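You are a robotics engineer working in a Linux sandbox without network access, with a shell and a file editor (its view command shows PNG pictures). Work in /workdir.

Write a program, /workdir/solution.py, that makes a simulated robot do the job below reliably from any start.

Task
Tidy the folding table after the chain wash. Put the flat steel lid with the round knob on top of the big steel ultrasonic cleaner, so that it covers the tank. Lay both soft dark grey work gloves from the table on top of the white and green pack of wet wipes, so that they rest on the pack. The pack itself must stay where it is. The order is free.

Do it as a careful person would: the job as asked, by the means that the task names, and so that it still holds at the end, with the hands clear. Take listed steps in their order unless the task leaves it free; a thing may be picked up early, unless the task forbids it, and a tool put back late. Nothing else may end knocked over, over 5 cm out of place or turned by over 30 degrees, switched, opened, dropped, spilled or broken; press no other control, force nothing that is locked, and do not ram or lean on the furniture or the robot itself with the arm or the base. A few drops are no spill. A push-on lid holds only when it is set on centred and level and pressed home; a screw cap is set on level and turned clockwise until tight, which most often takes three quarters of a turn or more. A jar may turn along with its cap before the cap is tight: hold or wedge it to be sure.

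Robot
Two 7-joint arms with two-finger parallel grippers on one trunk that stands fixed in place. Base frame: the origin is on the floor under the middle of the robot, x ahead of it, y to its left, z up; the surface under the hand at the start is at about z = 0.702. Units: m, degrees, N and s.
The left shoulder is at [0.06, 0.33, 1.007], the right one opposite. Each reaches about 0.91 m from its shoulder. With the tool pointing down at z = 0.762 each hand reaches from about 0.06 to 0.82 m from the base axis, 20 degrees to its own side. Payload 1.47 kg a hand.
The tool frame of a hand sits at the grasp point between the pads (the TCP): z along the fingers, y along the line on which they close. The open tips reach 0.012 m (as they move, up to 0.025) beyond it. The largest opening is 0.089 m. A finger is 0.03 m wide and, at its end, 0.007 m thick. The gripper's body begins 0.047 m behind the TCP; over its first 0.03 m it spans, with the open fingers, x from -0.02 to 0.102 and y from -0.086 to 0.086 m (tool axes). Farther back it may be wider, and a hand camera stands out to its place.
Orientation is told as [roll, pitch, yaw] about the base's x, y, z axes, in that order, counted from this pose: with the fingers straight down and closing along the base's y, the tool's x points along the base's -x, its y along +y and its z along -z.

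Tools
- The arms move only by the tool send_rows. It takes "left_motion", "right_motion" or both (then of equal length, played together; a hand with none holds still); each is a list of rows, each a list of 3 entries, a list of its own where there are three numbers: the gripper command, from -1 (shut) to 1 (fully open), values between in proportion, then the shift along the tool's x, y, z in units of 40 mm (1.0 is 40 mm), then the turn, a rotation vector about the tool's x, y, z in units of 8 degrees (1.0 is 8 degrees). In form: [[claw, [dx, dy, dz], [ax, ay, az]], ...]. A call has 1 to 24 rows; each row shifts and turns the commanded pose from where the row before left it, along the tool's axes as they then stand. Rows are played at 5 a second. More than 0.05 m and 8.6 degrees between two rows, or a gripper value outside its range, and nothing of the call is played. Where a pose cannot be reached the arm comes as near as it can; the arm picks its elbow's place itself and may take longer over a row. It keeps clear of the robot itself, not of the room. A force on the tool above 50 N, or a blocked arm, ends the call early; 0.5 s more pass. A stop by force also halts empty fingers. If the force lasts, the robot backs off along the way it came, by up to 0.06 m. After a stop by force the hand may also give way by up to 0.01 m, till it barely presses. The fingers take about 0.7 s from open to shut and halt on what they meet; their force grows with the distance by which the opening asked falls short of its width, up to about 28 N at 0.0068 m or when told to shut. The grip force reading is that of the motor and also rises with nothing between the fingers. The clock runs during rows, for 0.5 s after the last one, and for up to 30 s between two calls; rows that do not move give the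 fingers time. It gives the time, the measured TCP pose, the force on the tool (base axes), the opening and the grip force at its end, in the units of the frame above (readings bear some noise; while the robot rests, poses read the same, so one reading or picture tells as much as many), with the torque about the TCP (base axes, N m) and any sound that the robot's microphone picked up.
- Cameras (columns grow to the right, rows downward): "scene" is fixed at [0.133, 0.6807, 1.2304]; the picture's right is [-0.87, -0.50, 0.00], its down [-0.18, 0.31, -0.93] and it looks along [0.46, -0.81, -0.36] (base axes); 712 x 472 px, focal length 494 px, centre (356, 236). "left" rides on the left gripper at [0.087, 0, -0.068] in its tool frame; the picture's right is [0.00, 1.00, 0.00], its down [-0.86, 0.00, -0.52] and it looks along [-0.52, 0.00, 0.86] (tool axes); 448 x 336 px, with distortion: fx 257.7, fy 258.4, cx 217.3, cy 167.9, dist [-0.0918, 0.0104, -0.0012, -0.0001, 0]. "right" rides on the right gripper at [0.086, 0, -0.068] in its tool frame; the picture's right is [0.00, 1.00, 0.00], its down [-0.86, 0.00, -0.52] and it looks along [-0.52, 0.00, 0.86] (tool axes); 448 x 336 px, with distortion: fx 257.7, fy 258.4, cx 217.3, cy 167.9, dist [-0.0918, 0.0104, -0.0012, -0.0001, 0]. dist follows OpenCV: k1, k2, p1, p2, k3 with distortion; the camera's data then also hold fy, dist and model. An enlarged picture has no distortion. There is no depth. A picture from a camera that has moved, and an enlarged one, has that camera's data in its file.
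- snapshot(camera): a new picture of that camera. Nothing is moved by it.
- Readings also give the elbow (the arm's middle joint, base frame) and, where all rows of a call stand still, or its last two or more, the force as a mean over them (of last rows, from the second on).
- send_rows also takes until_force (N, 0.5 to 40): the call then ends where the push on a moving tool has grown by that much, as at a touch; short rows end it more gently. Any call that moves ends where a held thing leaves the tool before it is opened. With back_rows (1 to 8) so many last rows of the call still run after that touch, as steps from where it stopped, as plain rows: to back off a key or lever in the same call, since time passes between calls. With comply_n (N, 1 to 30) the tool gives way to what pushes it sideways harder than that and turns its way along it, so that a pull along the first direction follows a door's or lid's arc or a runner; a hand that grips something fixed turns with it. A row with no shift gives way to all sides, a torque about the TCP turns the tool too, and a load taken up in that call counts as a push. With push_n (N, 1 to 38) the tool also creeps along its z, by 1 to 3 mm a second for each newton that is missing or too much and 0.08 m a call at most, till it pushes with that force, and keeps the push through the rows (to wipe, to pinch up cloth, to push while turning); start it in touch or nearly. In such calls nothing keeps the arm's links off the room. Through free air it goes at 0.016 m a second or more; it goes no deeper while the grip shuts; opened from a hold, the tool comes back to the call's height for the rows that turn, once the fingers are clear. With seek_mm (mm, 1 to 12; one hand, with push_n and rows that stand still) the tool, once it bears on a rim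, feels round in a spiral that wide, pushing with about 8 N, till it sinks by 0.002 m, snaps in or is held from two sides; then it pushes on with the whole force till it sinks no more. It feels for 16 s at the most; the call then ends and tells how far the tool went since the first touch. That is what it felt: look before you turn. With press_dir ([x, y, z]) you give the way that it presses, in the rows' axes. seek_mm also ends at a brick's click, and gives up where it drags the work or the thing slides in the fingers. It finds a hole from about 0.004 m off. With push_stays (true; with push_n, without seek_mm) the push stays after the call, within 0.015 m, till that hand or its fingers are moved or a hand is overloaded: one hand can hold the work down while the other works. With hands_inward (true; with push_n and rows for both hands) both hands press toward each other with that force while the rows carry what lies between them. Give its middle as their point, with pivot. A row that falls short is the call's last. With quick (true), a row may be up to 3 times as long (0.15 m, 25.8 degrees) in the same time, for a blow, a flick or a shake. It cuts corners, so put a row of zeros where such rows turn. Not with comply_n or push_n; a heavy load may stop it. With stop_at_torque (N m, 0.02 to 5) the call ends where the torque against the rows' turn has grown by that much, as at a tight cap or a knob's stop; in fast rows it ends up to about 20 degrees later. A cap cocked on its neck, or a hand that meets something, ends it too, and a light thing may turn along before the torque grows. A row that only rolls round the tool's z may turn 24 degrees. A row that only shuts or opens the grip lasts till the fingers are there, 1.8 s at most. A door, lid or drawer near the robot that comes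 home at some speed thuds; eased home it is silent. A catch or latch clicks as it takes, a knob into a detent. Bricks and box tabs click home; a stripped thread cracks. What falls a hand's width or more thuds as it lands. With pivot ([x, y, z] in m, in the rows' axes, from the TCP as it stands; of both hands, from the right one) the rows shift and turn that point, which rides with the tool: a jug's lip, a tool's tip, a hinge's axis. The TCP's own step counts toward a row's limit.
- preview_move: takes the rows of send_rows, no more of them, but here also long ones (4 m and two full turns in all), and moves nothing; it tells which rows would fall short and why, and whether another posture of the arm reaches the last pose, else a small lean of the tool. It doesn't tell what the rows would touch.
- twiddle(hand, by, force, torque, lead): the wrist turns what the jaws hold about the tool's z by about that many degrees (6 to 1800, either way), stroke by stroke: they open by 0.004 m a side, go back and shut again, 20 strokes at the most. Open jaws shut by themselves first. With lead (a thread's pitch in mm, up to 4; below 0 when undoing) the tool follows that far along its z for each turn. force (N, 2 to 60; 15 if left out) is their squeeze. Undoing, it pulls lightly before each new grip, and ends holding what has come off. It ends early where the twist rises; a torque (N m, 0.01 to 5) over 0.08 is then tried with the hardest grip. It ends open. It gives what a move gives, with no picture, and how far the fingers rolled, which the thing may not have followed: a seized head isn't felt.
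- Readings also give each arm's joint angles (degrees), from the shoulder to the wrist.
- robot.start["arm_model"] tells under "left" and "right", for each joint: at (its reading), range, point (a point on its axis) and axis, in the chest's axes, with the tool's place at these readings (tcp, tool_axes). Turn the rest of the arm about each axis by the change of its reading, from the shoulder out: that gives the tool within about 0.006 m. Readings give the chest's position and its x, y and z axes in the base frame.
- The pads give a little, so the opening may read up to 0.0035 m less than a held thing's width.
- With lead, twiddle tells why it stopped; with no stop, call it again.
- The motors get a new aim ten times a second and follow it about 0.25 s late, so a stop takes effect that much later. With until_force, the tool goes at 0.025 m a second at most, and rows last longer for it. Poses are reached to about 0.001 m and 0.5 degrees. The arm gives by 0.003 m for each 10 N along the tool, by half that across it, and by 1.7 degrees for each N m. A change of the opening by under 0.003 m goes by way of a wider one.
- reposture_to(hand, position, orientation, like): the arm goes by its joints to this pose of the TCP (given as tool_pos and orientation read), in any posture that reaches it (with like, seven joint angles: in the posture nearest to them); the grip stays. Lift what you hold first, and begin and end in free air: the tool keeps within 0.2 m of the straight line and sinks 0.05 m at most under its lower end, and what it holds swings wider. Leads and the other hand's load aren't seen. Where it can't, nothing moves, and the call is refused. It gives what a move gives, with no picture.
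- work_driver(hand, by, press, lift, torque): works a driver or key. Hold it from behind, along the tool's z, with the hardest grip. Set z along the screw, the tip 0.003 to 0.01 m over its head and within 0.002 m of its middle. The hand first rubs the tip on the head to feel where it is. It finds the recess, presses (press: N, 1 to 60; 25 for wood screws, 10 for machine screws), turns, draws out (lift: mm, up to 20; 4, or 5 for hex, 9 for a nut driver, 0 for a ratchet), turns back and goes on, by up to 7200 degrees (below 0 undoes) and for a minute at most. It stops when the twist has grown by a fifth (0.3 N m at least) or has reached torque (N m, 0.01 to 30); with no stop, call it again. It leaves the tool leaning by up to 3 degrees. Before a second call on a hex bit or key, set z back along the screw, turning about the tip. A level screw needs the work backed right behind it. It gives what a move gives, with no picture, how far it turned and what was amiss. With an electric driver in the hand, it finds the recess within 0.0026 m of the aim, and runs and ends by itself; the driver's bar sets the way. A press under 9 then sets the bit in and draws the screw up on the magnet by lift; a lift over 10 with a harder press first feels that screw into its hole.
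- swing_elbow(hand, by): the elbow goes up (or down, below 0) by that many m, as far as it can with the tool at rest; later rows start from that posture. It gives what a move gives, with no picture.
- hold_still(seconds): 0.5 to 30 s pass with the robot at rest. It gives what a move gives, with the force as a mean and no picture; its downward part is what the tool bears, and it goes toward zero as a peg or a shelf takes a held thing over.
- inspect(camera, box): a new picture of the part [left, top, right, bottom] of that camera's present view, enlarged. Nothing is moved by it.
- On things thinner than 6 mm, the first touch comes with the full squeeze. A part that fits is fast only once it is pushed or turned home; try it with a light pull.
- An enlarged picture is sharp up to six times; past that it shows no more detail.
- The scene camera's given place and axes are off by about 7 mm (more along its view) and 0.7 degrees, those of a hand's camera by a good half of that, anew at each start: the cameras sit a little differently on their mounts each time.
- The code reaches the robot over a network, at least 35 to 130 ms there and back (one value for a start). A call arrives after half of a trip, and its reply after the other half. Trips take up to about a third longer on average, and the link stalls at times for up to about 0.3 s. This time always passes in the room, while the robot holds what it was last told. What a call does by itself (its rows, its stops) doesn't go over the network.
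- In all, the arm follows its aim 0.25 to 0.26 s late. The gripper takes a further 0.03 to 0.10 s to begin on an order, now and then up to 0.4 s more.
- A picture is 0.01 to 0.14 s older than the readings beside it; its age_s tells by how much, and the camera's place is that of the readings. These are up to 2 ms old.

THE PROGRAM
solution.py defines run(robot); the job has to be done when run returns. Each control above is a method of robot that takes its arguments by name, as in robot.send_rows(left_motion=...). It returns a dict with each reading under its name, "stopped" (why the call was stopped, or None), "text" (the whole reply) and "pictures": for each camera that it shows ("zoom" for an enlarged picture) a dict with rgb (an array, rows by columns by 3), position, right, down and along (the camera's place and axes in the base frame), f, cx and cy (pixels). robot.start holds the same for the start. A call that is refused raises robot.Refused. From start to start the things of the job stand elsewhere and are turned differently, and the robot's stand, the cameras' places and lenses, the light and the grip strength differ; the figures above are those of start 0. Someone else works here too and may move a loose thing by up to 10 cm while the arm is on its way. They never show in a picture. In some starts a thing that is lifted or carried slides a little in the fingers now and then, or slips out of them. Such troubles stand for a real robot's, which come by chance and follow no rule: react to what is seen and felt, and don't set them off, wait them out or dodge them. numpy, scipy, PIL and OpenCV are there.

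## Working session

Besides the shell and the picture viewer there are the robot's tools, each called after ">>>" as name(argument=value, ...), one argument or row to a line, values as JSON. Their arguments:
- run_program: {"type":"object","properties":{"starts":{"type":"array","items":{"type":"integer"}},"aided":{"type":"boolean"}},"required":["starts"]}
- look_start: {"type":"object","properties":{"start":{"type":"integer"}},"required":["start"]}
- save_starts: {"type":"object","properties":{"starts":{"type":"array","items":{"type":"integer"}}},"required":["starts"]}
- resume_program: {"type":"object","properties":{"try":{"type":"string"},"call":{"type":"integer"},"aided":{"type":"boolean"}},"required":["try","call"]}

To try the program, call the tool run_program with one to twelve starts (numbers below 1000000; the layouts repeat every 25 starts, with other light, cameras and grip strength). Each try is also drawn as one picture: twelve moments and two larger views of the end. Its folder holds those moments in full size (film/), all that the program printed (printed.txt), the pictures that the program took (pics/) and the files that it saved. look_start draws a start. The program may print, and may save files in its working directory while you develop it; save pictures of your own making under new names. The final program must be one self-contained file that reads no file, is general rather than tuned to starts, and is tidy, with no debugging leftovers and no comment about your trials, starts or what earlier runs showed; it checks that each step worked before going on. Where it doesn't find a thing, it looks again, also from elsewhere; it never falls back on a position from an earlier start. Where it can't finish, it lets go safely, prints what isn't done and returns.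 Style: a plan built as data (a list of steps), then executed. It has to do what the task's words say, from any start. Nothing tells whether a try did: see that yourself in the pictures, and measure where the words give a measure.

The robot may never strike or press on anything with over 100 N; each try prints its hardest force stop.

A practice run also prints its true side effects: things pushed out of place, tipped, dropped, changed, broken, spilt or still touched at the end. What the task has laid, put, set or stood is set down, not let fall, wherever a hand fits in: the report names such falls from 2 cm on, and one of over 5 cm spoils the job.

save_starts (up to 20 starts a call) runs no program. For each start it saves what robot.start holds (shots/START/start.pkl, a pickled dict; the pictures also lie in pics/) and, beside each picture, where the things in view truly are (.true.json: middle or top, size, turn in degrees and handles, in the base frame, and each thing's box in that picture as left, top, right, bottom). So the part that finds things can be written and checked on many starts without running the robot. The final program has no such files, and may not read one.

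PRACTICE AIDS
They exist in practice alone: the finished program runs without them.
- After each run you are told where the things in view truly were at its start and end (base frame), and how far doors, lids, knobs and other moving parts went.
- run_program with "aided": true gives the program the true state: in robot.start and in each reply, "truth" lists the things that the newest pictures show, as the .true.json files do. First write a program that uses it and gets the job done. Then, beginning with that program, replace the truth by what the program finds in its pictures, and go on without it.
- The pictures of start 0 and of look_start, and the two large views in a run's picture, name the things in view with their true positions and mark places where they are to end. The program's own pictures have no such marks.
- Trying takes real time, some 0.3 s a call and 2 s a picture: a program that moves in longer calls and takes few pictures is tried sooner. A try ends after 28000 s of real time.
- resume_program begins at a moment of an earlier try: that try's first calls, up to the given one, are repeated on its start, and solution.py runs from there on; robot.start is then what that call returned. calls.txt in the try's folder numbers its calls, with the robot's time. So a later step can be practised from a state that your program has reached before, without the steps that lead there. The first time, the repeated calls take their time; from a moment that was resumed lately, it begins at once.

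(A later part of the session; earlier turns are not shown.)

```bash
cd /workdir; wc -l dev/main.py; sed -n 1,420p dev/main.py
```

```text
1211 dev/main.py
"""Put the steel lid on the ultrasonic cleaner and lay both work gloves on the pack of wipes."""
import math
from collections import namedtuple
from functools import partial
from itertools import product

import cv2
import numpy as np
from scipy.ndimage import map_coordinates
from scipy.optimize import least_squares, minimize
from scipy.spatial.transform import Rotation
from scipy.special import expit

UP = np.array([0.0, 0.0, 1.0])
TABLE_Z = 0.702


# ------------------------------------------------------------------ geometry

def wrap(angle, period=360.0):
    return (angle + period / 2) % period - period / 2


def about_z(angle):
    return Rotation.from_euler("z", angle, degrees=True).as_matrix()


def heading(angle):
    return np.array([math.cos(math.radians(angle)), math.sin(math.radians(angle)), 0.0])


def bearing(vector):
    return math.degrees(math.atan2(vector[1], vector[0]))


def lean(azimuth, tilt):
    """Tool axes with the camera toward `azimuth` and the fingers raised that way by `tilt`."""
    return Rotation.from_euler("yz", [-tilt, azimuth], degrees=True).as_matrix() @ np.diag([1.0, -1.0, -1.0])


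class Pose(namedtuple("Pose", "at axes")):
    """Place and axes of a thing or of a tool."""

    @classmethod
    def level(cls, x, y, z, yaw):
        return cls(np.array([x, y, z], float), about_z(yaw))

    @property
    def yaw(self):
        return bearing(self.axes[:, 0])

    @property
    def slope(self):
        return math.degrees(math.acos(min(1.0, self.axes[2, 2])))

    def out(self, points):
        return self.at + np.asarray(points) @ self.axes.T

    def into(self, points):
        return (np.asarray(points) - self.at) @ self.axes

    def carrying(self, inner):
        return Pose(self.out(inner.at), self.axes @ inner.axes)

    def inverse(self):
        return Pose(self.into(np.zeros(3)), self.axes.T)

    def nudged(self, step):
        """Shifted by step[:3] and turned by the rotation vector step[3:], in base axes."""
        return Pose(self.at + step[:3], Rotation.from_rotvec(step[3:]).as_matrix() @ self.axes)

    def shifted(self, shift):
        return Pose(self.at + shift, self.axes)


# ------------------------------------------------------------------- gripper

FULL_OPENING = 0.0887


def tip_reach(opening):
    """How far the finger tips reach beyond the TCP; they swing on a parallel linkage."""
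    return math.sqrt(0.055 ** 2 - (opening / 2 - 0.0088) ** 2) - 0.030


def finger_points(opening, side):
    """Points along the edges of one finger and its linkage, in tool axes."""
    tip, inner = tip_reach(opening), opening / 2
    profile = np.array([(inner, tip), (inner + 0.007, tip), (inner + 0.036, tip - 0.061),
                        (max(inner + 0.042, 0.06), -0.07), (inner, -0.07), (inner, tip)])
    outline = np.linspace(profile[:-1], profile[1:], 8, endpoint=False).reshape(-1, 2)
    return np.array([(x, side * y, z) for x in (-0.015, 0.015) for y, z in outline])


def hand_points(opening):
    """Points on the skin of fingers, camera, gripper body and wrist, in tool axes."""
    slabs = [(-0.02, 0.02, 0.04, -0.047), (0.07, 0.102, 0.02, -0.047), (0.02, 0.102, 0.02, -0.08),
             (-0.07, 0.02, 0.03, -0.082), (-0.07, 0.07, 0.045, -0.14),
             (-0.055, 0.055, 0.055, -0.2), (-0.055, 0.055, 0.055, -0.28)]
    body = [(x, y, z) for back, front, half, z in slabs
            for x in np.linspace(back, front, 5) for y in np.linspace(-half, half, 5)]
    return np.vstack([finger_points(opening, -1), finger_points(opening, 1), body])


# -------------------------------------------------------------------- vision

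class View:
    """One picture of a hand camera. `mount` is that camera's shift and turn on its seat."""

    def __init__(self, picture, tool, opening, mount):
        self.rgb = np.asarray(picture["rgb"], np.float32)
        self.grey = cv2.GaussianBlur(self.rgb.mean(axis=2), (0, 0), 0.6)
        self.camera = Pose(np.array(picture["position"]),
                           np.array([picture["right"], picture["down"], picture["along"]]).T)
        self.focal = np.array([picture["f"], picture["fy"]])
        self.centre = np.array([picture["cx"], picture["cy"]])
        self.dist = np.array(picture["dist"])
        self.mount = mount
        self.clear = np.ones(self.grey.shape, np.uint8)
        for side in (-1, 1):
            outline = cv2.convexHull(self.pixels(tool.out(finger_points(opening, side))).astype(np.int32))
            cv2.fillConvexPoly(self.clear, outline, 0)
        self.clear = cv2.erode(self.clear, np.ones((13, 13), np.uint8))
        self.clear[:2] = self.clear[-2:] = self.clear[:, :2] = self.clear[:, -2:] = 0

    def pixels(self, points, mount=None):
        mount = self.mount if mount is None else mount
        local = self.camera.into(points) - mount[:3]
        local = local - np.cross(mount[3:], local)
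        x, y = np.moveaxis(np.clip(local[..., :2] / np.maximum(local[..., 2:], 1e-3), -1.5, 1.5), -1, 0)
        k1, k2, p1, p2, k3 = self.dist
        r2 = x * x + y * y
        radial = 1 + r2 * (k1 + r2 * (k2 + r2 * k3))
        bent = [x * radial + 2 * p1 * x * y + p2 * (r2 + 2 * x * x),
                y * radial + p1 * (r2 + 2 * y * y) + 2 * p2 * x * y]
        return self.centre + self.focal * np.stack(bent, axis=-1)

    @property
    def eye(self):
        return self.camera.out(self.mount[:3])

    def middle(self, z):
        """The point at height z in the middle of what the fingers leave free of the picture."""
        ray = self.camera.axes @ [0, -0.15, 1]
        return self.eye + ray * (z - self.eye[2]) / ray[2]

    def shows(self, pixels):
        return map_coordinates(self.clear, [pixels[..., 1], pixels[..., 0]], order=0) > 0

    def plan(self, centre, half, cell):
        """The level plane through `centre` as seen from above: colours, where it is seen, and its points."""
        steps = np.arange(-half, half + cell / 2, cell)
        points = centre + np.stack(np.broadcast_arrays(steps[:, None], steps[None, :], 0.0), axis=-1)
        pixels = self.pixels(points).astype(np.float32)
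        blur = 0.4 * cell * self.focal[0] / np.linalg.norm(centre - self.eye)
        source = cv2.GaussianBlur(self.rgb, (0, 0), blur)
        return cv2.remap(source, pixels, None, cv2.INTER_LINEAR), self.shows(pixels), points


def rectangle(length, width, z, sign, corner=0.02):
    """Edge points (x, y, z, outward normal, sign) of a rectangle; sign is that of the brightness step outward."""
    rows = []
    for side in (-1, 1):
        for t in np.linspace(-1, 1, int(length / 0.008)) * (length / 2 - corner):
            rows.append((t, side * width / 2, z, 0, side, 0, sign))
        for t in np.linspace(-1, 1, int(width / 0.008)) * (width / 2 - corner):
            rows.append((side * length / 2, t, z, side, 0, 0, sign))
    return np.array(rows)


def oval(half_x, half_y, z, sign):
    turn = np.linspace(0, 2 * np.pi, 48, endpoint=False)
    normals = np.column_stack([half_y * np.cos(turn), half_x * np.sin(turn), 0 * turn])
    normals /= np.linalg.norm(normals, axis=1, keepdims=True)
    return np.column_stack([half_x * np.cos(turn), half_y * np.sin(turn), z + 0 * turn, normals, sign + 0 * turn])


def match_stamp(layers, cell, stamp, angles):
    """Slide and turn a stamp over the layers of a plan; give the best score and its angle at every place.

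    stamp(angle) gives the stamp's points and their weights, one column for each layer.
    """
    scores = []
    for angle in angles:
        spots, weights = stamp(angle)
        cells = np.round(spots[:, :2] / cell).astype(int)
        radius = np.abs(cells).max(axis=0)
        kernel = np.zeros((*(2 * radius + 1), len(layers)), np.float32)
        np.add.at(kernel, tuple((cells + radius).T), weights)
        scores.append(sum(cv2.filter2D(layer.astype(np.float32), -1, kernel[..., k], borderType=cv2.BORDER_CONSTANT)
                          for k, layer in enumerate(layers)))
    return np.max(scores, axis=0), np.asarray(angles)[np.argmax(scores, axis=0)]


def best_match(points, scores, angles):
    peak = np.unravel_index(scores.argmax(), scores.shape)
    return float(scores[peak]), Pose.level(*points[peak], angles[peak])


def match_outline(view, edges, centre, half):
    """Rough pose of a level outline at the height of `centre`."""
    cell = 0.004
    rgb, seen, points = view.plan(centre, half, cell)
    grey = cv2.GaussianBlur(np.log(rgb.mean(axis=2) + 30), (0, 0), 0.7)
    gx, gy = np.gradient(grey)
    scale = seen / (np.hypot(gx, gy) + 0.04)

    def stamp(angle):
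        turn = about_z(angle).T
        return edges[:, :3] @ turn, (edges[:, 3:6] @ turn)[:, :2] * edges[:, 6:] / len(edges)

    return best_match(points, *match_stamp([gx * scale, gy * scale], cell, stamp, np.arange(0, 180, 2.5)))


Found = namedtuple("Found", "spots pixels normals expected")


def find_edges(view, edges, pose, span):
    """Look up to `span` pixels to each side of an outline for the real edges."""
    pixels = view.pixels(pose.out(edges[:, :3]))
    along = view.pixels(pose.out(edges[:, :3] + 1e-3 * np.cross(UP, edges[:, 3:6]))) - pixels
    outward = view.pixels(pose.out(edges[:, :3] + 1e-3 * edges[:, 3:6])) - pixels
    along /= np.linalg.norm(along, axis=1, keepdims=True) + 1e-9
    normals = along[:, ::-1] * [1, -1]
    normals *= np.sign(np.sum(normals * outward, axis=1, keepdims=True))
    offsets = np.arange(-span - 1, span + 1.01, 0.25)
    track = pixels[:, None] + offsets[None, :, None] * normals[:, None]
    profile = sum(map_coordinates(view.grey, (track + s * along[:, None])[..., ::-1].transpose(2, 0, 1),
                                  order=1, mode="nearest") for s in (-1, 0, 1)) / 3
    step = (profile[:, 6:] - profile[:, :-6]) / 1.5 * edges[:, 6:]
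    offsets = offsets[3:-3]
    crest = np.zeros(step.shape, bool)
    crest[:, 1:-1] = (step[:, 1:-1] >= step[:, :-2]) & (step[:, 1:-1] > step[:, 2:]) & (step[:, 1:-1] > 3)
    merit = crest * np.sqrt(np.abs(step)) * np.exp(-0.5 * (offsets / span) ** 2)
    pick = merit.argmax(axis=1)
    seen = view.shows(pixels)
    good = seen & (merit.max(axis=1) > 0)
    return Found(edges[good, :3], (pixels + offsets[pick, None] * normals)[good], normals[good], int(seen.sum()))


def misfit(view, found, pose, mount=None):
    return np.sum((view.pixels(pose.out(found.spots), mount) - found.pixels) * found.normals, axis=1)


def support(view, edges, pose):
    """The share of the visible outline that lies on real edges, and the share of the outline that is visible."""
    slack = max(1.0, 0.001 * view.focal[0] / np.linalg.norm(pose.at - view.eye))
    found = find_edges(view, edges, pose, 2 * slack)
    return np.sum(np.abs(misfit(view, found, pose)) < slack) / max(found.expected, 1), found.expected / len(edges)


MOUNT_SPREAD = np.array([0.004, 0.004, 0.008, 0.006, 0.006, 0.006])
# How far a pose may be from its guess: shift in m, then turn in rad.
LEVEL = np.array([0.02, 0.02, 0.0005, 0.002, 0.002, 0.1])
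FREE = np.array([0.03, 0.03, 0.03, 0.2, 0.2, 0.2])
NEAR = np.array([0.003, 0.003, 0.001, 0.005, 0.005, 0.03])
HELD = np.array([0.002, 0.002, 0.002, 0.05, 0.05, 0.05])
KNOWN = np.array([0.0003, 0.0003, 0.0003, 0.002, 0.002, 0.002])


def softened(errors, span):
    """Residuals for a least-squares fit, in which edges that are far off count for little."""
    return 0.15 * span * np.sign(errors) * np.sqrt(np.log1p((errors / (0.3 * span)) ** 2))


def fit_outline(view, edges, guess, spread=LEVEL, slack=0.008):
    """Fit an outline to the edges in a view, looking for them first within `slack` and then more narrowly."""
    def residuals(values, found, span):
        return np.r_[values, softened(misfit(view, found, guess.nudged(values * spread)), span)]

    state, pose = np.zeros(6), guess
    for share in 1.0, 0.6, 0.35, 0.2:
        span = max(2.0, share * slack * view.focal[0] / np.linalg.norm(pose.at - view.eye))
        state = least_squares(residuals, state, max_nfev=15, args=(find_edges(view, edges, pose, span), span)).x
        pose = guess.nudged(state * spread)
    return pose


def trace_outline(view, edges, guess):
    """The edges of an outline that may show some centimetres away from `guess`."""
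    rough = match_outline(view, edges, guess.at, 0.25)[1]
    rough = Pose.level(*rough.at, guess.yaw + wrap(rough.yaw - guess.yaw, 180))
    fits = [fit_outline(view, edges, start, FREE, slack) for start in (rough, guess) for slack in (0.01, 0.03)]
    return find_edges(view, edges, max(fits, key=lambda pose: support(view, edges, pose)[0]), 2.0)


def fit_mount(views, edges, guess, spread):
    """Give the views the mount with which they all show an outline at one pose, and return that pose."""
    traces = [trace_outline(view, edges, guess) for view in views]

    def residuals(values, span):
        pose, mount = guess.nudged(values[:6] * spread), values[6:] * MOUNT_SPREAD
        errors = np.concatenate([misfit(view, found, pose, mount) for view, found in zip(views, traces)])
        return np.r_[values, softened(errors, span)]

    state = np.zeros(12)
    for span in 100.0, 8.0, 2.0:
        state = least_squares(residuals, state, max_nfev=25, args=(span,)).x
    for view in views:
        view.mount = state[6:] * MOUNT_SPREAD
    return guess.nudged(state[:6] * spread)


# ------------------------------------------------------------ the known things

FLANGE_EDGES = np.vstack([rectangle(0.3265, 0.1712, 0, -1), rectangle(0.292, 0.142, 0, 1)])
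DOME_EDGES = oval(0.0265, 0.0355, -0.008, 1)
LID_EDGES = np.vstack([FLANGE_EDGES, DOME_EDGES])
LID_Z = TABLE_Z + 0.0092                    # flange of the lid as it lies on the table
KNOB = np.array([0, 0, 0.016])              # head of the knob, from the flange
KNOB_WIDTH = 0.0235
RIM_EDGES = np.vstack([rectangle(0.326, 0.180, 0, -1), rectangle(0.290, 0.143, 0, 1, corner=0.025)])
RIM_Z = TABLE_Z + 0.262
PACK_Z = TABLE_Z + 0.090                    # top of the pack's flap
PACK_HALF = np.array([0.125, 0.075])
POT_Z = TABLE_Z + 0.110                     # top of the cream pot that stands beside the gloves
CUFF_WIDTH = 0.069
CUFF_TO_PRINT = 0.1005
LEAST_LIKENESS = 0.64
GLOVE_THICKNESS = 0.0165


def grid(half_x, half_y, cell):
    x, y = np.meshgrid(np.arange(-half_x, half_x + 1e-6, cell), np.arange(-half_y, half_y + 1e-6, cell))
    return np.column_stack([x.ravel(), y.ravel(), np.zeros(x.size)])


def balanced(inside):
    """Stamp weights that give 0 on an even surface and 1 on a perfect match."""
    return np.where(inside, 0.5 / inside.sum(), -0.5 / (~inside).sum())[:, None]


def turned(spots, weights, angle):
    return spots @ about_z(angle).T, weights


def is_green(rgb):
    red, green, blue = np.moveaxis(rgb, -1, 0)
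    return (green > 1.12 * red) & (green > 1.25 * blue) & (green > 60)


def match_pack(view, centre, half):
    """The pack shows a green flap and a green band on white."""
    cell = 0.003
    rgb, seen, points = view.plan(np.r_[centre[:2], PACK_Z], half, cell)
    is_white = rgb.min(axis=2) > 165
    spots = grid(0.111, 0.066, cell)
    painted = np.all(np.abs(spots[:, :2] - [0.0085, 0.0105]) < [0.057, 0.039], axis=1) | (spots[:, 0] > 0.084)
    weights = balanced(painted)
    return best_match(points, *match_stamp([seen * (is_green(rgb) * 1.0 - is_white)], cell,
                                           partial(turned, spots, weights), np.arange(-180, 180, 3.0)))


def covered_share(view, pack):
    """How much of the pack's top is hidden under something dark; one glove hides a good half of it."""
    rgb, seen, points = view.plan(pack.at + 0.008 * UP, 0.15, 0.003)
    top = rgb[seen & np.all(np.abs(pack.into(points)[..., :2]) < PACK_HALF - 0.008, axis=2)]
    return np.sum((top.mean(axis=1) < 135) & ~is_green(top)) / max(len(top), 1)


def match_pot(view, centre, half):
    """The pot shows a cream ring round a steel bowl. Cream is yellower than most of the picture, in any light."""
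    cell = 0.002
    rgb, seen, points = view.plan(np.r_[centre[:2], POT_Z], half, cell)
    colours = view.rgb[view.clear > 0] + 8
    red, green, blue = np.moveaxis(rgb / np.median(colours / colours[:, 1:2], axis=0), -1, 0)
    is_cream = (green > 1.085 * blue) & (red > 0.98 * green) & (red < 1.15 * green) & (red > 115)
    spots = grid(0.086, 0.086, cell)
    radius = np.linalg.norm(spots, axis=1)
    ring = (radius > 0.062) & (radius < 0.086)
    return best_match(points, *match_stamp([seen * (2.0 * is_cream - 1)], cell,
                                           partial(turned, spots[ring], balanced(radius[ring] > 0.074)), [0.0]))


def print_stamp():
    """A disc of points on a glove's back, with weights of zero mean and unit length that are high on the words."""
    words = [(-0.0209, -0.0043, -0.0089, 0.0226), (-0.0209, -0.0043, -0.0237, -0.0145),
             (0.0054, 0.0218, -0.0153, 0.0153)]
    spots = grid(0.033, 0.033, 0.001)
    spots = spots[np.linalg.norm(spots, axis=1) < 0.033]
    x, y = spots[:, 0], spots[:, 1]
    ink = sum(expit(np.array([x - x0, x1 - x, y - y0, y1 - y]) / 0.0008).prod(axis=0) for x0, x1, y0, y1 in words)
    ink -= ink.mean()
    return spots, ink / np.linalg.norm(ink)


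PRINT_SPOTS, PRINT_WEIGHTS = print_stamp()
FAINT = 12.0 ** 2 * len(PRINT_SPOTS)        # contrast below which a likeness means nothing


def sample_print(view, glove, spots=PRINT_SPOTS):
    """The brightness at the stamp's points. A glove's pose is that of its print, with x toward the fingers."""
    return map_coordinates(view.grey, view.pixels(glove.out(spots)).T[::-1], order=1, mode="nearest")


def likeness(view, glove):
    grey = sample_print(view, glove)
    return grey @ PRINT_WEIGHTS / math.sqrt(grey.var() * len(grey) + FAINT)


def shows_print(view, glove, least):
    """Whether two bright lines of like brightness stand on dark cloth there."""
    grey, inked = sample_print(view, glove), PRINT_WEIGHTS > PRINT_WEIGHTS.max() / 2
    ground = np.percentile(grey[~inked], 70)
    dim, bright = sorted(grey[inked & (side * PRINT_SPOTS[:, 0] > 0)].mean() for side in (-1, 1))
    return ground < 0.75 * dim and dim - ground > 0.5 * (bright - ground) and likeness(view, glove) > least


def has_dark_margin(view, glove):
    """Whether cloth lies all round the print. It does not where the white pack shows between a glove's fingers."""
    spots = grid(0.04, 0.033, 0.002)
    margin = sample_print(view, glove, spots[np.any(np.abs(spots[:, :2]) > [0.027, 0.028], axis=1)])
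    return np.percentile(margin, 92) < 0.6 * sample_print(view, glove)[PRINT_WEIGHTS > 0].mean()


def fit_print(views, guess, tilting=False):
    """The pose near `guess` at which the print suits all views best."""
    ray = (guess.at - views[-1].eye) / (guess.at[2] - views[-1].eye[2])
    moves = np.zeros((6, 6))
    moves[:3, :3] = [[0.002, 0, 0], [0, 0.002, 0], 0.01 * ray]
```

```bash
cd /workdir; sed -n 420,830p dev/main.py
```

```text
    moves[:3, :3] = [[0.002, 0, 0], [0, 0.002, 0], 0.01 * ray]
    moves[3:, 3:] = [[0, 0, 0.08], [0, 0.2, 0], [0.2, 0, 0]]
    moves = moves if tilting else moves[:4]
    simplex = np.vstack([np.zeros(len(moves)), np.eye(len(moves))])
    best = minimize(lambda values: -sum(likeness(view, guess.nudged(values @ moves)) for view in views), simplex[0],
                    method="Nelder-Mead", options={"initial_simplex": simplex, "xatol": 0.03, "fatol": 2e-4})
    return guess.nudged(best.x @ moves)


def match_gloves(view):
    """The gloves that show their print, two at the most, the higher one first."""
    cell, found = 0.002, []
    for z in TABLE_Z + 0.025, PACK_Z + 0.015:
        rgb, seen, points = view.plan(view.middle(z), np.clip(view.eye[2] - z, 0.1, 0.45), cell)
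        grey = rgb.mean(axis=2)
        total, squares = (match_stamp([layer], cell, partial(turned, PRINT_SPOTS, 1.0), [0])[0]
                          for layer in (grey, grey ** 2))
        scores, angles = match_stamp([grey], cell, partial(turned, PRINT_SPOTS, PRINT_WEIGHTS[:, None]),
                                     np.arange(-180, 180, 10.0))
        scores *= seen / np.sqrt(np.abs(squares - total ** 2 / len(PRINT_SPOTS)) + FAINT)
        for _ in range(8):
            rough = best_match(points, scores, angles)[1]
            scores[np.linalg.norm(points - rough.at, axis=2) < 0.03] = 0
            if shows_print(view, rough, 0.45):
                found.append(fit_print([view], rough))
    gloves = []
    for glove in sorted(found, key=lambda glove: -likeness(view, glove)):
        apart = [np.linalg.norm(np.cross(glove.at - view.eye, other.at - view.eye))
                 / np.linalg.norm(other.at - view.eye) for other in gloves]
        plausible = TABLE_Z < glove.at[2] < PACK_Z + 0.06 and min(apart, default=1) > 0.035
        if plausible and shows_print(view, glove, LEAST_LIKENESS if has_dark_margin(view, glove) else 0.78):
            gloves.append(glove)
    return sorted(gloves[:2], key=lambda glove: -glove.at[2])


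def match_trim(view, cuff):
    """Centre a cuff's pose on its orange trim; None where the trim does not show."""
    rgb, seen, points = view.plan(cuff.at, 0.06, 0.001)
    red, green, blue = np.moveaxis(rgb, -1, 0)
    hue = (green - blue) / np.maximum(red - blue, 1)
    local = cuff.into(points[seen & (red > 1.4 * blue) & (red > blue + 40) & (hue > 0.2) & (hue < 0.68)])
    middle = np.zeros(3)
    for depth in 0.015, 0.007:
        trim = local[np.all(np.abs(local - middle)[:, :2] < [depth, 0.048], axis=1)]
        if len(trim) < 100:
            return None
        middle[0] = np.median(trim[:, 0])
    low, high = np.percentile(trim[:, 1], [2, 98])
    if high - low < 0.6 * CUFF_WIDTH:
        return None
    middle[1] = np.clip(0, *sorted([low + CUFF_WIDTH / 2, high - CUFF_WIDTH / 2]))
    return Pose(cuff.out(middle), cuff.axes)


def is_lid(view, pose, least=0.6):
    """Whether both the flange and the dome under the knob show where `pose` has them."""
    flange, share = support(view, FLANGE_EDGES, pose)
    return flange > least and share > 0.15 and support(view, DOME_EDGES, pose)[0] > 0.3


def spot_lid(view):
    """The lid on the table, on the cleaner, or resting on something between the two."""
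    for z in LID_Z, RIM_Z, LID_Z + 0.04, PACK_Z + 0.01:
        if view.eye[2] > z + 0.15:
            rough = match_outline(view, FLANGE_EDGES, view.middle(z), 0.4)[1]
            for slack in 0.01, 0.03:
                pose = fit_outline(view, LID_EDGES, rough, FREE, slack)
                if is_lid(view, pose) and support(view, FLANGE_EDGES, pose)[1] > 0.6:
                    return pose
    return None


def fit_held_lid(view, expected):
    """The lid in the fingers, where it may have slid and tipped."""
    tips = [tilt * heading(way) for tilt in (0.14, 0.28) for way in range(0, 360, 45)]
    best, best_lid = 0.7, None
    for leeway, tip in [(1, 0 * UP), (2.4, 0 * UP), *product([2.4], tips)]:
        lid = fit_outline(view, LID_EDGES, expected.nudged(np.r_[0, 0, 0, tip]), leeway * HELD, leeway * 0.005)
        good = support(view, FLANGE_EDGES, lid)[0]
        if good > best:
            best, best_lid = good, lid
        if best > 0.85:
            break
    return best_lid


def spot_rim(view):
    rough = match_outline(view, RIM_EDGES, view.middle(RIM_Z), 0.35)[1]
    pose = fit_outline(view, RIM_EDGES, rough)
    good, share = support(view, RIM_EDGES, pose)
    return pose if good > 0.5 and share > 0.6 else None


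def spot_pack(view):
    score, pose = match_pack(view, view.middle(PACK_Z), 0.38)
    return pose if score > 0.6 else None


def spot_pot(view):
    score, pose = match_pot(view, view.middle(POT_Z), 0.3)
    return pose if score > 0.45 else None


# ---------------------------------------------------------------------- arms

class Trouble(Exception):
    """A step did not go as planned."""


class Arm:
    def __init__(self, robot, side):
        self.robot, self.side = robot, side
        self.sign = 1 if side == "left" else -1
        self.shoulder = np.array([0.06, 0.33 * self.sign, 1.007])
        self.parking = Pose(np.array([0.33, 0.4 * self.sign, 1.13]), lean(0, 15))
        self.reading = robot.start
        self.opening = FULL_OPENING
        self.mount = np.zeros(6)
        self.let_go()

    def let_go(self):
        self.taken_from = self.last_open = None
        self.load = np.empty((0, 3))

    @property
    def pose(self):
        turn = Rotation.from_euler("xyz", self.reading[self.side + "_orientation"], degrees=True)
        return Pose(np.array(self.reading[self.side + "_tool_pos"]), turn.as_matrix() @ np.diag([-1.0, 1.0, -1.0]))

    @property
    def width(self):
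        return self.reading[self.side + "_gripper_width"]

    @property
    def lift(self):
        """The force with which something pushes the tool up."""
        return self.reading[self.side + "_ft_force"][2]

    def is_parked(self):
        return np.linalg.norm(self.pose.at - self.parking.at) < 0.02

    def azimuth(self, pose):
        """The camera's bearing, counted the way round that this wrist can turn from its rest."""
        return wrap(pose.yaw + 20 * self.sign) - 20 * self.sign

    def twist(self, pose):
        return abs(self.azimuth(pose) - bearing(pose.at - self.shoulder))

    def reaches(self, pose):
        x, y, z = pose.into(self.shoulder)
        return math.hypot(z + 0.247, math.hypot(x, y) - 0.076) < 0.632

    def path(self, goals, step=0.04):
        """Poses, one for each row, that lead through the goals."""
        poses, start = [], self.pose
        for goal in goals:
            first, turn = self.azimuth(start), self.azimuth(goal) - self.azimuth(start)
            tilt = about_z(-first) @ start.axes
            swing = Rotation.from_matrix(about_z(-first - turn) @ goal.axes @ tilt.T).as_rotvec(degrees=True)
            count = math.ceil(max(np.linalg.norm(goal.at - start.at) / step, math.hypot(turn, *swing) / 7, 1))
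            for t in np.arange(1, count + 1) / count:
                axes = about_z(first + t * turn) @ Rotation.from_rotvec(t * swing, degrees=True).as_matrix() @ tilt
                poses.append(Pose(start.at + t * (goal.at - start.at), axes))
            start = goal
        return poses

    def play(self, poses, openings=None, **options):
        """Send poses as rows; tell whether they ended at a touch that was asked for."""
        openings = [self.opening] * len(poses) if openings is None else openings
        self.opening = openings[-1]
        for first in range(0, len(poses), 24):
            rows, here = [], self.pose
            for pose, opening in zip(poses[first:first + 24], openings[first:]):
                step = here.inverse().carrying(pose)
                turn = Rotation.from_matrix(step.axes).as_rotvec(degrees=True)
                rows.append([2 * opening / FULL_OPENING - 1, (step.at / 0.04).tolist(), (turn / 8).tolist()])
                here = pose
            try:
                self.reading = self.robot.send_rows(**{self.side + "_motion": rows}, **options)
            except self.robot.Refused as refusal:
                raise Trouble(f"a move was refused: {refusal}") from refusal
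            stopped = self.reading["stopped"]
            if stopped and "as much as was asked" in stopped:
                return True
            if stopped:
                raise Trouble(stopped)
        return False

    def move(self, *goals, step=0.04):
        self.play(self.path(goals, step))
        if np.linalg.norm(self.pose.at - goals[-1].at) > 0.02:
            raise Trouble(f"the {self.side} hand fell short of its goal")

    def feel(self, goal, force=4.0, step=0.003):
        """Creep toward a goal; tell whether something was touched on the way."""
        return self.play(self.path([goal], step), until_force=force)

    def grip(self, opening):
        self.play([self.pose] * 4, [opening] * 4)

    def release(self, opening, toward=None):
        """Open gently, so that what was squeezed does not spring away. Meanwhile move level `toward` a pose."""
        shift = ((toward or self.pose).at - self.pose.at) * [1, 1, 0]
        self.let_go()
        count = max(2, int((opening - self.width) / 0.01))
        shares = np.minimum(np.arange(1, count + 4) / count, 1)
        self.play([self.pose.shifted(share * shift) for share in shares[1:]],
                  (self.width + shares[:-1] * (opening - self.width)).tolist())
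        if self.width < opening / 2:
            raise Trouble(f"the {self.side} fingers do not open")

    def is_flipped(self):
        """Whether the wrist has swung through its straight position; it reaches less far that way."""
        return self.reading[self.side + "_joint angles"][5] < -25

    def unflip(self):
        try:
            self.reading = self.robot.reposture_to(hand=self.side, position=self.reading[self.side + "_tool_pos"],
                                                   orientation=self.reading[self.side + "_orientation"],
                                                   like=[0, -45, 0, 130, 0, 85, 0])
        except self.robot.Refused as refusal:
            raise Trouble(f"a change of posture was refused: {refusal}") from refusal

    def rest(self, seconds):
        self.reading = self.robot.hold_still(seconds=seconds)

    def look(self):
        picture = self.robot.snapshot(camera=self.side)["pictures"][self.side]
        return View(picture, self.pose, self.width, self.mount)


class Block(namedtuple("Block", "top half radius")):
    """An upright obstacle: the pose of its top, half its sides, and a radius added all round."""

    def gap(self, points):
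        local = self.top.into(points)
        beyond = np.abs(local[..., :2]) - self.half
        aside = np.linalg.norm(np.maximum(beyond, 0), axis=-1) + np.minimum(beyond.max(axis=-1), 0) - self.radius
        above = local[..., 2]
        return np.min(np.hypot(np.maximum(aside, 0), np.maximum(above, 0)) + np.minimum(np.maximum(aside, above), 0))


def routes(start, goal):
    """Ways from one pose to another, the shortest and lowest first."""
    yield [goal]
    for z in sorted([start.at[2], goal.at[2], *np.arange(0.86, 1.2, 0.06)]):
        up, over = (pose.shifted(max(0.0, z - pose.at[2]) * UP) for pose in (start, goal))
        inboard = np.array([0.36, (start.at[1] + goal.at[1]) / 2, z])
        yield [over, goal]
        yield [up, over, goal]
        yield [up, Pose(inboard, goal.axes), over, goal]
        yield [up, Pose(inboard, start.axes), Pose(inboard, goal.axes), over, goal]


# ------------------------------------------------------------------- the job

CAMERA = np.array([0.087, 0, -0.068])
LOOKOUTS = {"left": [(0.5, 0.15), (0.65, 0.3), (0.4, -0.05), (0.4, 0.35), (0.6, -0.05)],
            "right": [(0.5, -0.35), (0.5, -0.05), (0.7, -0.35), (0.35, -0.45), (0.7, 0.0)]}
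KNOB_OPENING = 0.055
CUFF_DEPTH = 0.036                          # from the trim to where the fingers take the cuff
CUFF_LEEWAY = [(0, 0), (0, -0.003), (0, 0.003), (-4, 0), (4, 0)]    # turn of the hand and its shift aside
DIP = 0.004                                 # how far the finger tips sink while they begin to squeeze a cuff
FOLDED_CUFF = (0.0095, 0.0168)              # opening at which the fingers hold a cuff that has arched up
LID_LOAD = grid(0.163, 0.086, 0.0407) - 0.025 * UP   # with room for the lid to tip in the fingers
GLOVE_LOAD = np.array([(x, y, -drop * x) for x in (0.1, 0.2) for y in (-0.045, 0.045) for drop in (0, 0.55)])


class Job:
    """The steps of the job, and what they have found out about the table."""

    def __init__(self, robot):
        self.left, self.right = Arm(robot, "left"), Arm(robot, "right")
        self.rim = self.pack = self.pot = None
        self.lid = self.seat = self.held_lid = None
        self.glove = self.cuff = None
        self.laid, self.beside = [], []
        self.blocked_grips, self.doubted = [], []
        self.skew = 0.0                     # of the hand against the glove that it holds
        self.deeper = 0.0                   # added reach after a pinch that has passed over the cuff's edge
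        self.sway = -1                      # the side toward which the next pinch sweeps, if both are free

    # Getting about

    def obstacles(self):
        blocks = []
        if self.rim:
            blocks.append(Block(self.rim, (0.165, 0.09), 0))
        if self.pack:
            blocks.append(Block(self.pack.shifted(-0.005 * UP), PACK_HALF, 0))
        if self.pot:
            blocks += [Block(self.pot.shifted(rise * UP), (0, 0), radius)
                       for rise, radius in ((-0.025, 0.108), (0.01, 0.094), (0.3, 0.055))]
        return blocks + [Block(glove, (0.11, 0.042), 0) for glove in self.laid + self.beside]

    def gap(self, poses, body):
        """The least distance between the obstacles and a body, given in tool axes, at any of the poses."""
        points = np.vstack([pose.out(body) for pose in poses])
        return min([1.0] + [block.gap(points) for block in self.obstacles()])

    def travel(self, arm, goal, step=0.04, opening=None):
        """Go to a pose by the lowest route that keeps hand and load clear. Open on the way only if there is room."""
        start = arm.pose
        if opening and self.gap([start], hand_points(opening)) > 0.01:
            arm.opening = opening
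        body = np.vstack([hand_points(max(arm.opening, arm.width)), arm.load])
        at_ends = self.gap([start, goal], body) - 0.002
        best = (min(0.005, at_ends), None)
        for route in routes(start, goal):
            if all(arm.reaches(pose) or np.allclose(pose.at, goal.at) for pose in route):
                gap = self.gap(arm.path(route, 0.015), body)
                if gap > best[0]:
                    best = (gap, route)
                if gap > min(0.025, at_ends):
                    break
        if best[1] is None:
            raise Trouble(f"there is no clear way for the {arm.side} hand")
        arm.move(*best[1], step=step)
        if opening and arm.opening != opening:
            arm.grip(opening)

    def look_at(self, arm, target, azimuth=0.0, distance=0.42, tilt=21):
        """Take a picture of a place, from straight above it or as near to that as the arm gets."""
        sight = np.array([-math.sin(math.radians(21)), 0, math.cos(math.radians(21))])
        for turn, farther, extra in product((0, -25, 25, -50, 50, -90, 90, 180), (0, 0.06), range(0, 35, 5)):
            axes = lean(azimuth + turn, tilt + extra)
            pose = Pose(target - axes @ (CAMERA + (distance + farther) * sight), axes)
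            if arm.reaches(pose) and arm.twist(pose) < 150 and self.gap([pose], hand_points(FULL_OPENING)) > 0.02:
                self.travel(arm, pose, opening=FULL_OPENING)
                return arm.look()
        raise Trouble(f"the {arm.side} camera cannot get a view")

    def search(self, arm, spot, name, z, near=()):
        """Look for a thing from where the hand is, then from one lookout after another."""
        found = spot(arm.look())
        for place in [*near, *LOOKOUTS[arm.side]]:
            if found is None:
                found = spot(self.look_at(arm, np.r_[place[:2], z], distance=0.45, tilt=21 + 80 * (z - TABLE_Z)))
        if found is None:
            raise Trouble(f"{name} is nowhere to be seen")
        return found

    def park(self, arm):
        self.travel(arm, arm.parking, opening=FULL_OPENING)

    def recover(self, arm):
        """Set down what the hand still holds where it came from, open where the hand was last open, and rise."""
        arm.rest(1.5)
        if arm.taken_from and arm.width > 0.002:
            if np.linalg.norm((arm.pose.at - arm.taken_from.at)[:2]) > 0.02:
                self.travel(arm, arm.taken_from.shifted(0.1 * UP), step=0.03)
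            arm.move(arm.taken_from.shifted(min(0.06, arm.pose.at[2] - arm.taken_from.at[2]) * UP), step=0.02)
            arm.feel(arm.taken_from.shifted(0.003 * UP), force=3.5)
        wide = FULL_OPENING if arm is self.left else KNOB_OPENING
        if 0.002 < arm.width < wide - 0.003:
            arm.release(wide, arm.last_open)
        arm.let_go()
        rise = min(0.12, 1.05 - arm.pose.at[2])
        if rise > 0:
            arm.play(arm.path([arm.pose.shifted(rise * UP)], 0.02))
        if arm.is_flipped():
            self.park(arm)
            arm.unflip()

    # Taking stock

    def find_pack(self):
        self.pack = self.search(self.left, spot_pack, "the pack of wipes", PACK_Z)

    def calibrate_right_camera(self):
        """The lid, seen from three sides, shows how the camera sits on its mount."""
        arm = self.right
        rough = self.search(arm, spot_lid, "the lid", LID_Z)
        views = [self.look_at(arm, rough.at, azimuth, tilt=tilt) for azimuth, tilt in ((130, 5), (50, 15), (-30, 30))]
        lid = fit_mount(views, LID_EDGES, Pose.level(*rough.at[:2], LID_Z, rough.yaw), LEVEL)
        if not all(is_lid(view, lid, 0.75) for view in views):
            raise Trouble("the views of the lid do not agree")
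        self.lid, arm.mount = lid, views[0].mount

    def find_cleaner(self):
        ahead = [(0.72, 0.0), (0.72, -0.15), (0.72, 0.15)]
        self.rim = self.search(self.right, spot_rim, "the cleaner", RIM_Z, ahead)
        rim = spot_rim(self.view_of_tank())
        if rim is None or np.linalg.norm(rim.at - self.rim.at) > 0.015:
            self.rim = None
            raise Trouble("the views of the cleaner do not agree")
        self.rim = rim

    def view_of_tank(self):
        return self.look_at(self.right, self.rim.at, 15, 0.31, 42)

    def calibrate_left_camera(self):
        """The top of the cleaner, whose place the right camera has measured, does the same for the left camera."""
        covered = self.lid is not None and np.linalg.norm(self.lid.at - self.rim.at) < 0.02
        edges, known = (LID_EDGES, self.lid) if covered else (RIM_EDGES, self.rim)
        views = [self.look_at(self.left, known.at, azimuth, 0.33, 42) for azimuth in (-45, 5)]
        known = fit_mount(views, edges, known, KNOWN)
        if not all(support(view, edges, known)[0] > 0.6 for view in views):
            raise Trouble("the left camera does not see the cleaner where the right one did")
        self.left.mount = views[0].mount

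    def find_pot(self):
        rough = self.search(self.left, spot_pot, "the pot", POT_Z, [self.rim.at + [-0.1, 0.25, 0]])
        self.pot = rough
        self.pot = spot_pot(self.look_at(self.left, rough.at, 0, 0.36, 40)) or rough

    # The lid

    def seats(self):
        return [Pose.level(*self.rim.at + 0.001 * UP, self.rim.yaw + turn) for turn in (0, 180)]
```

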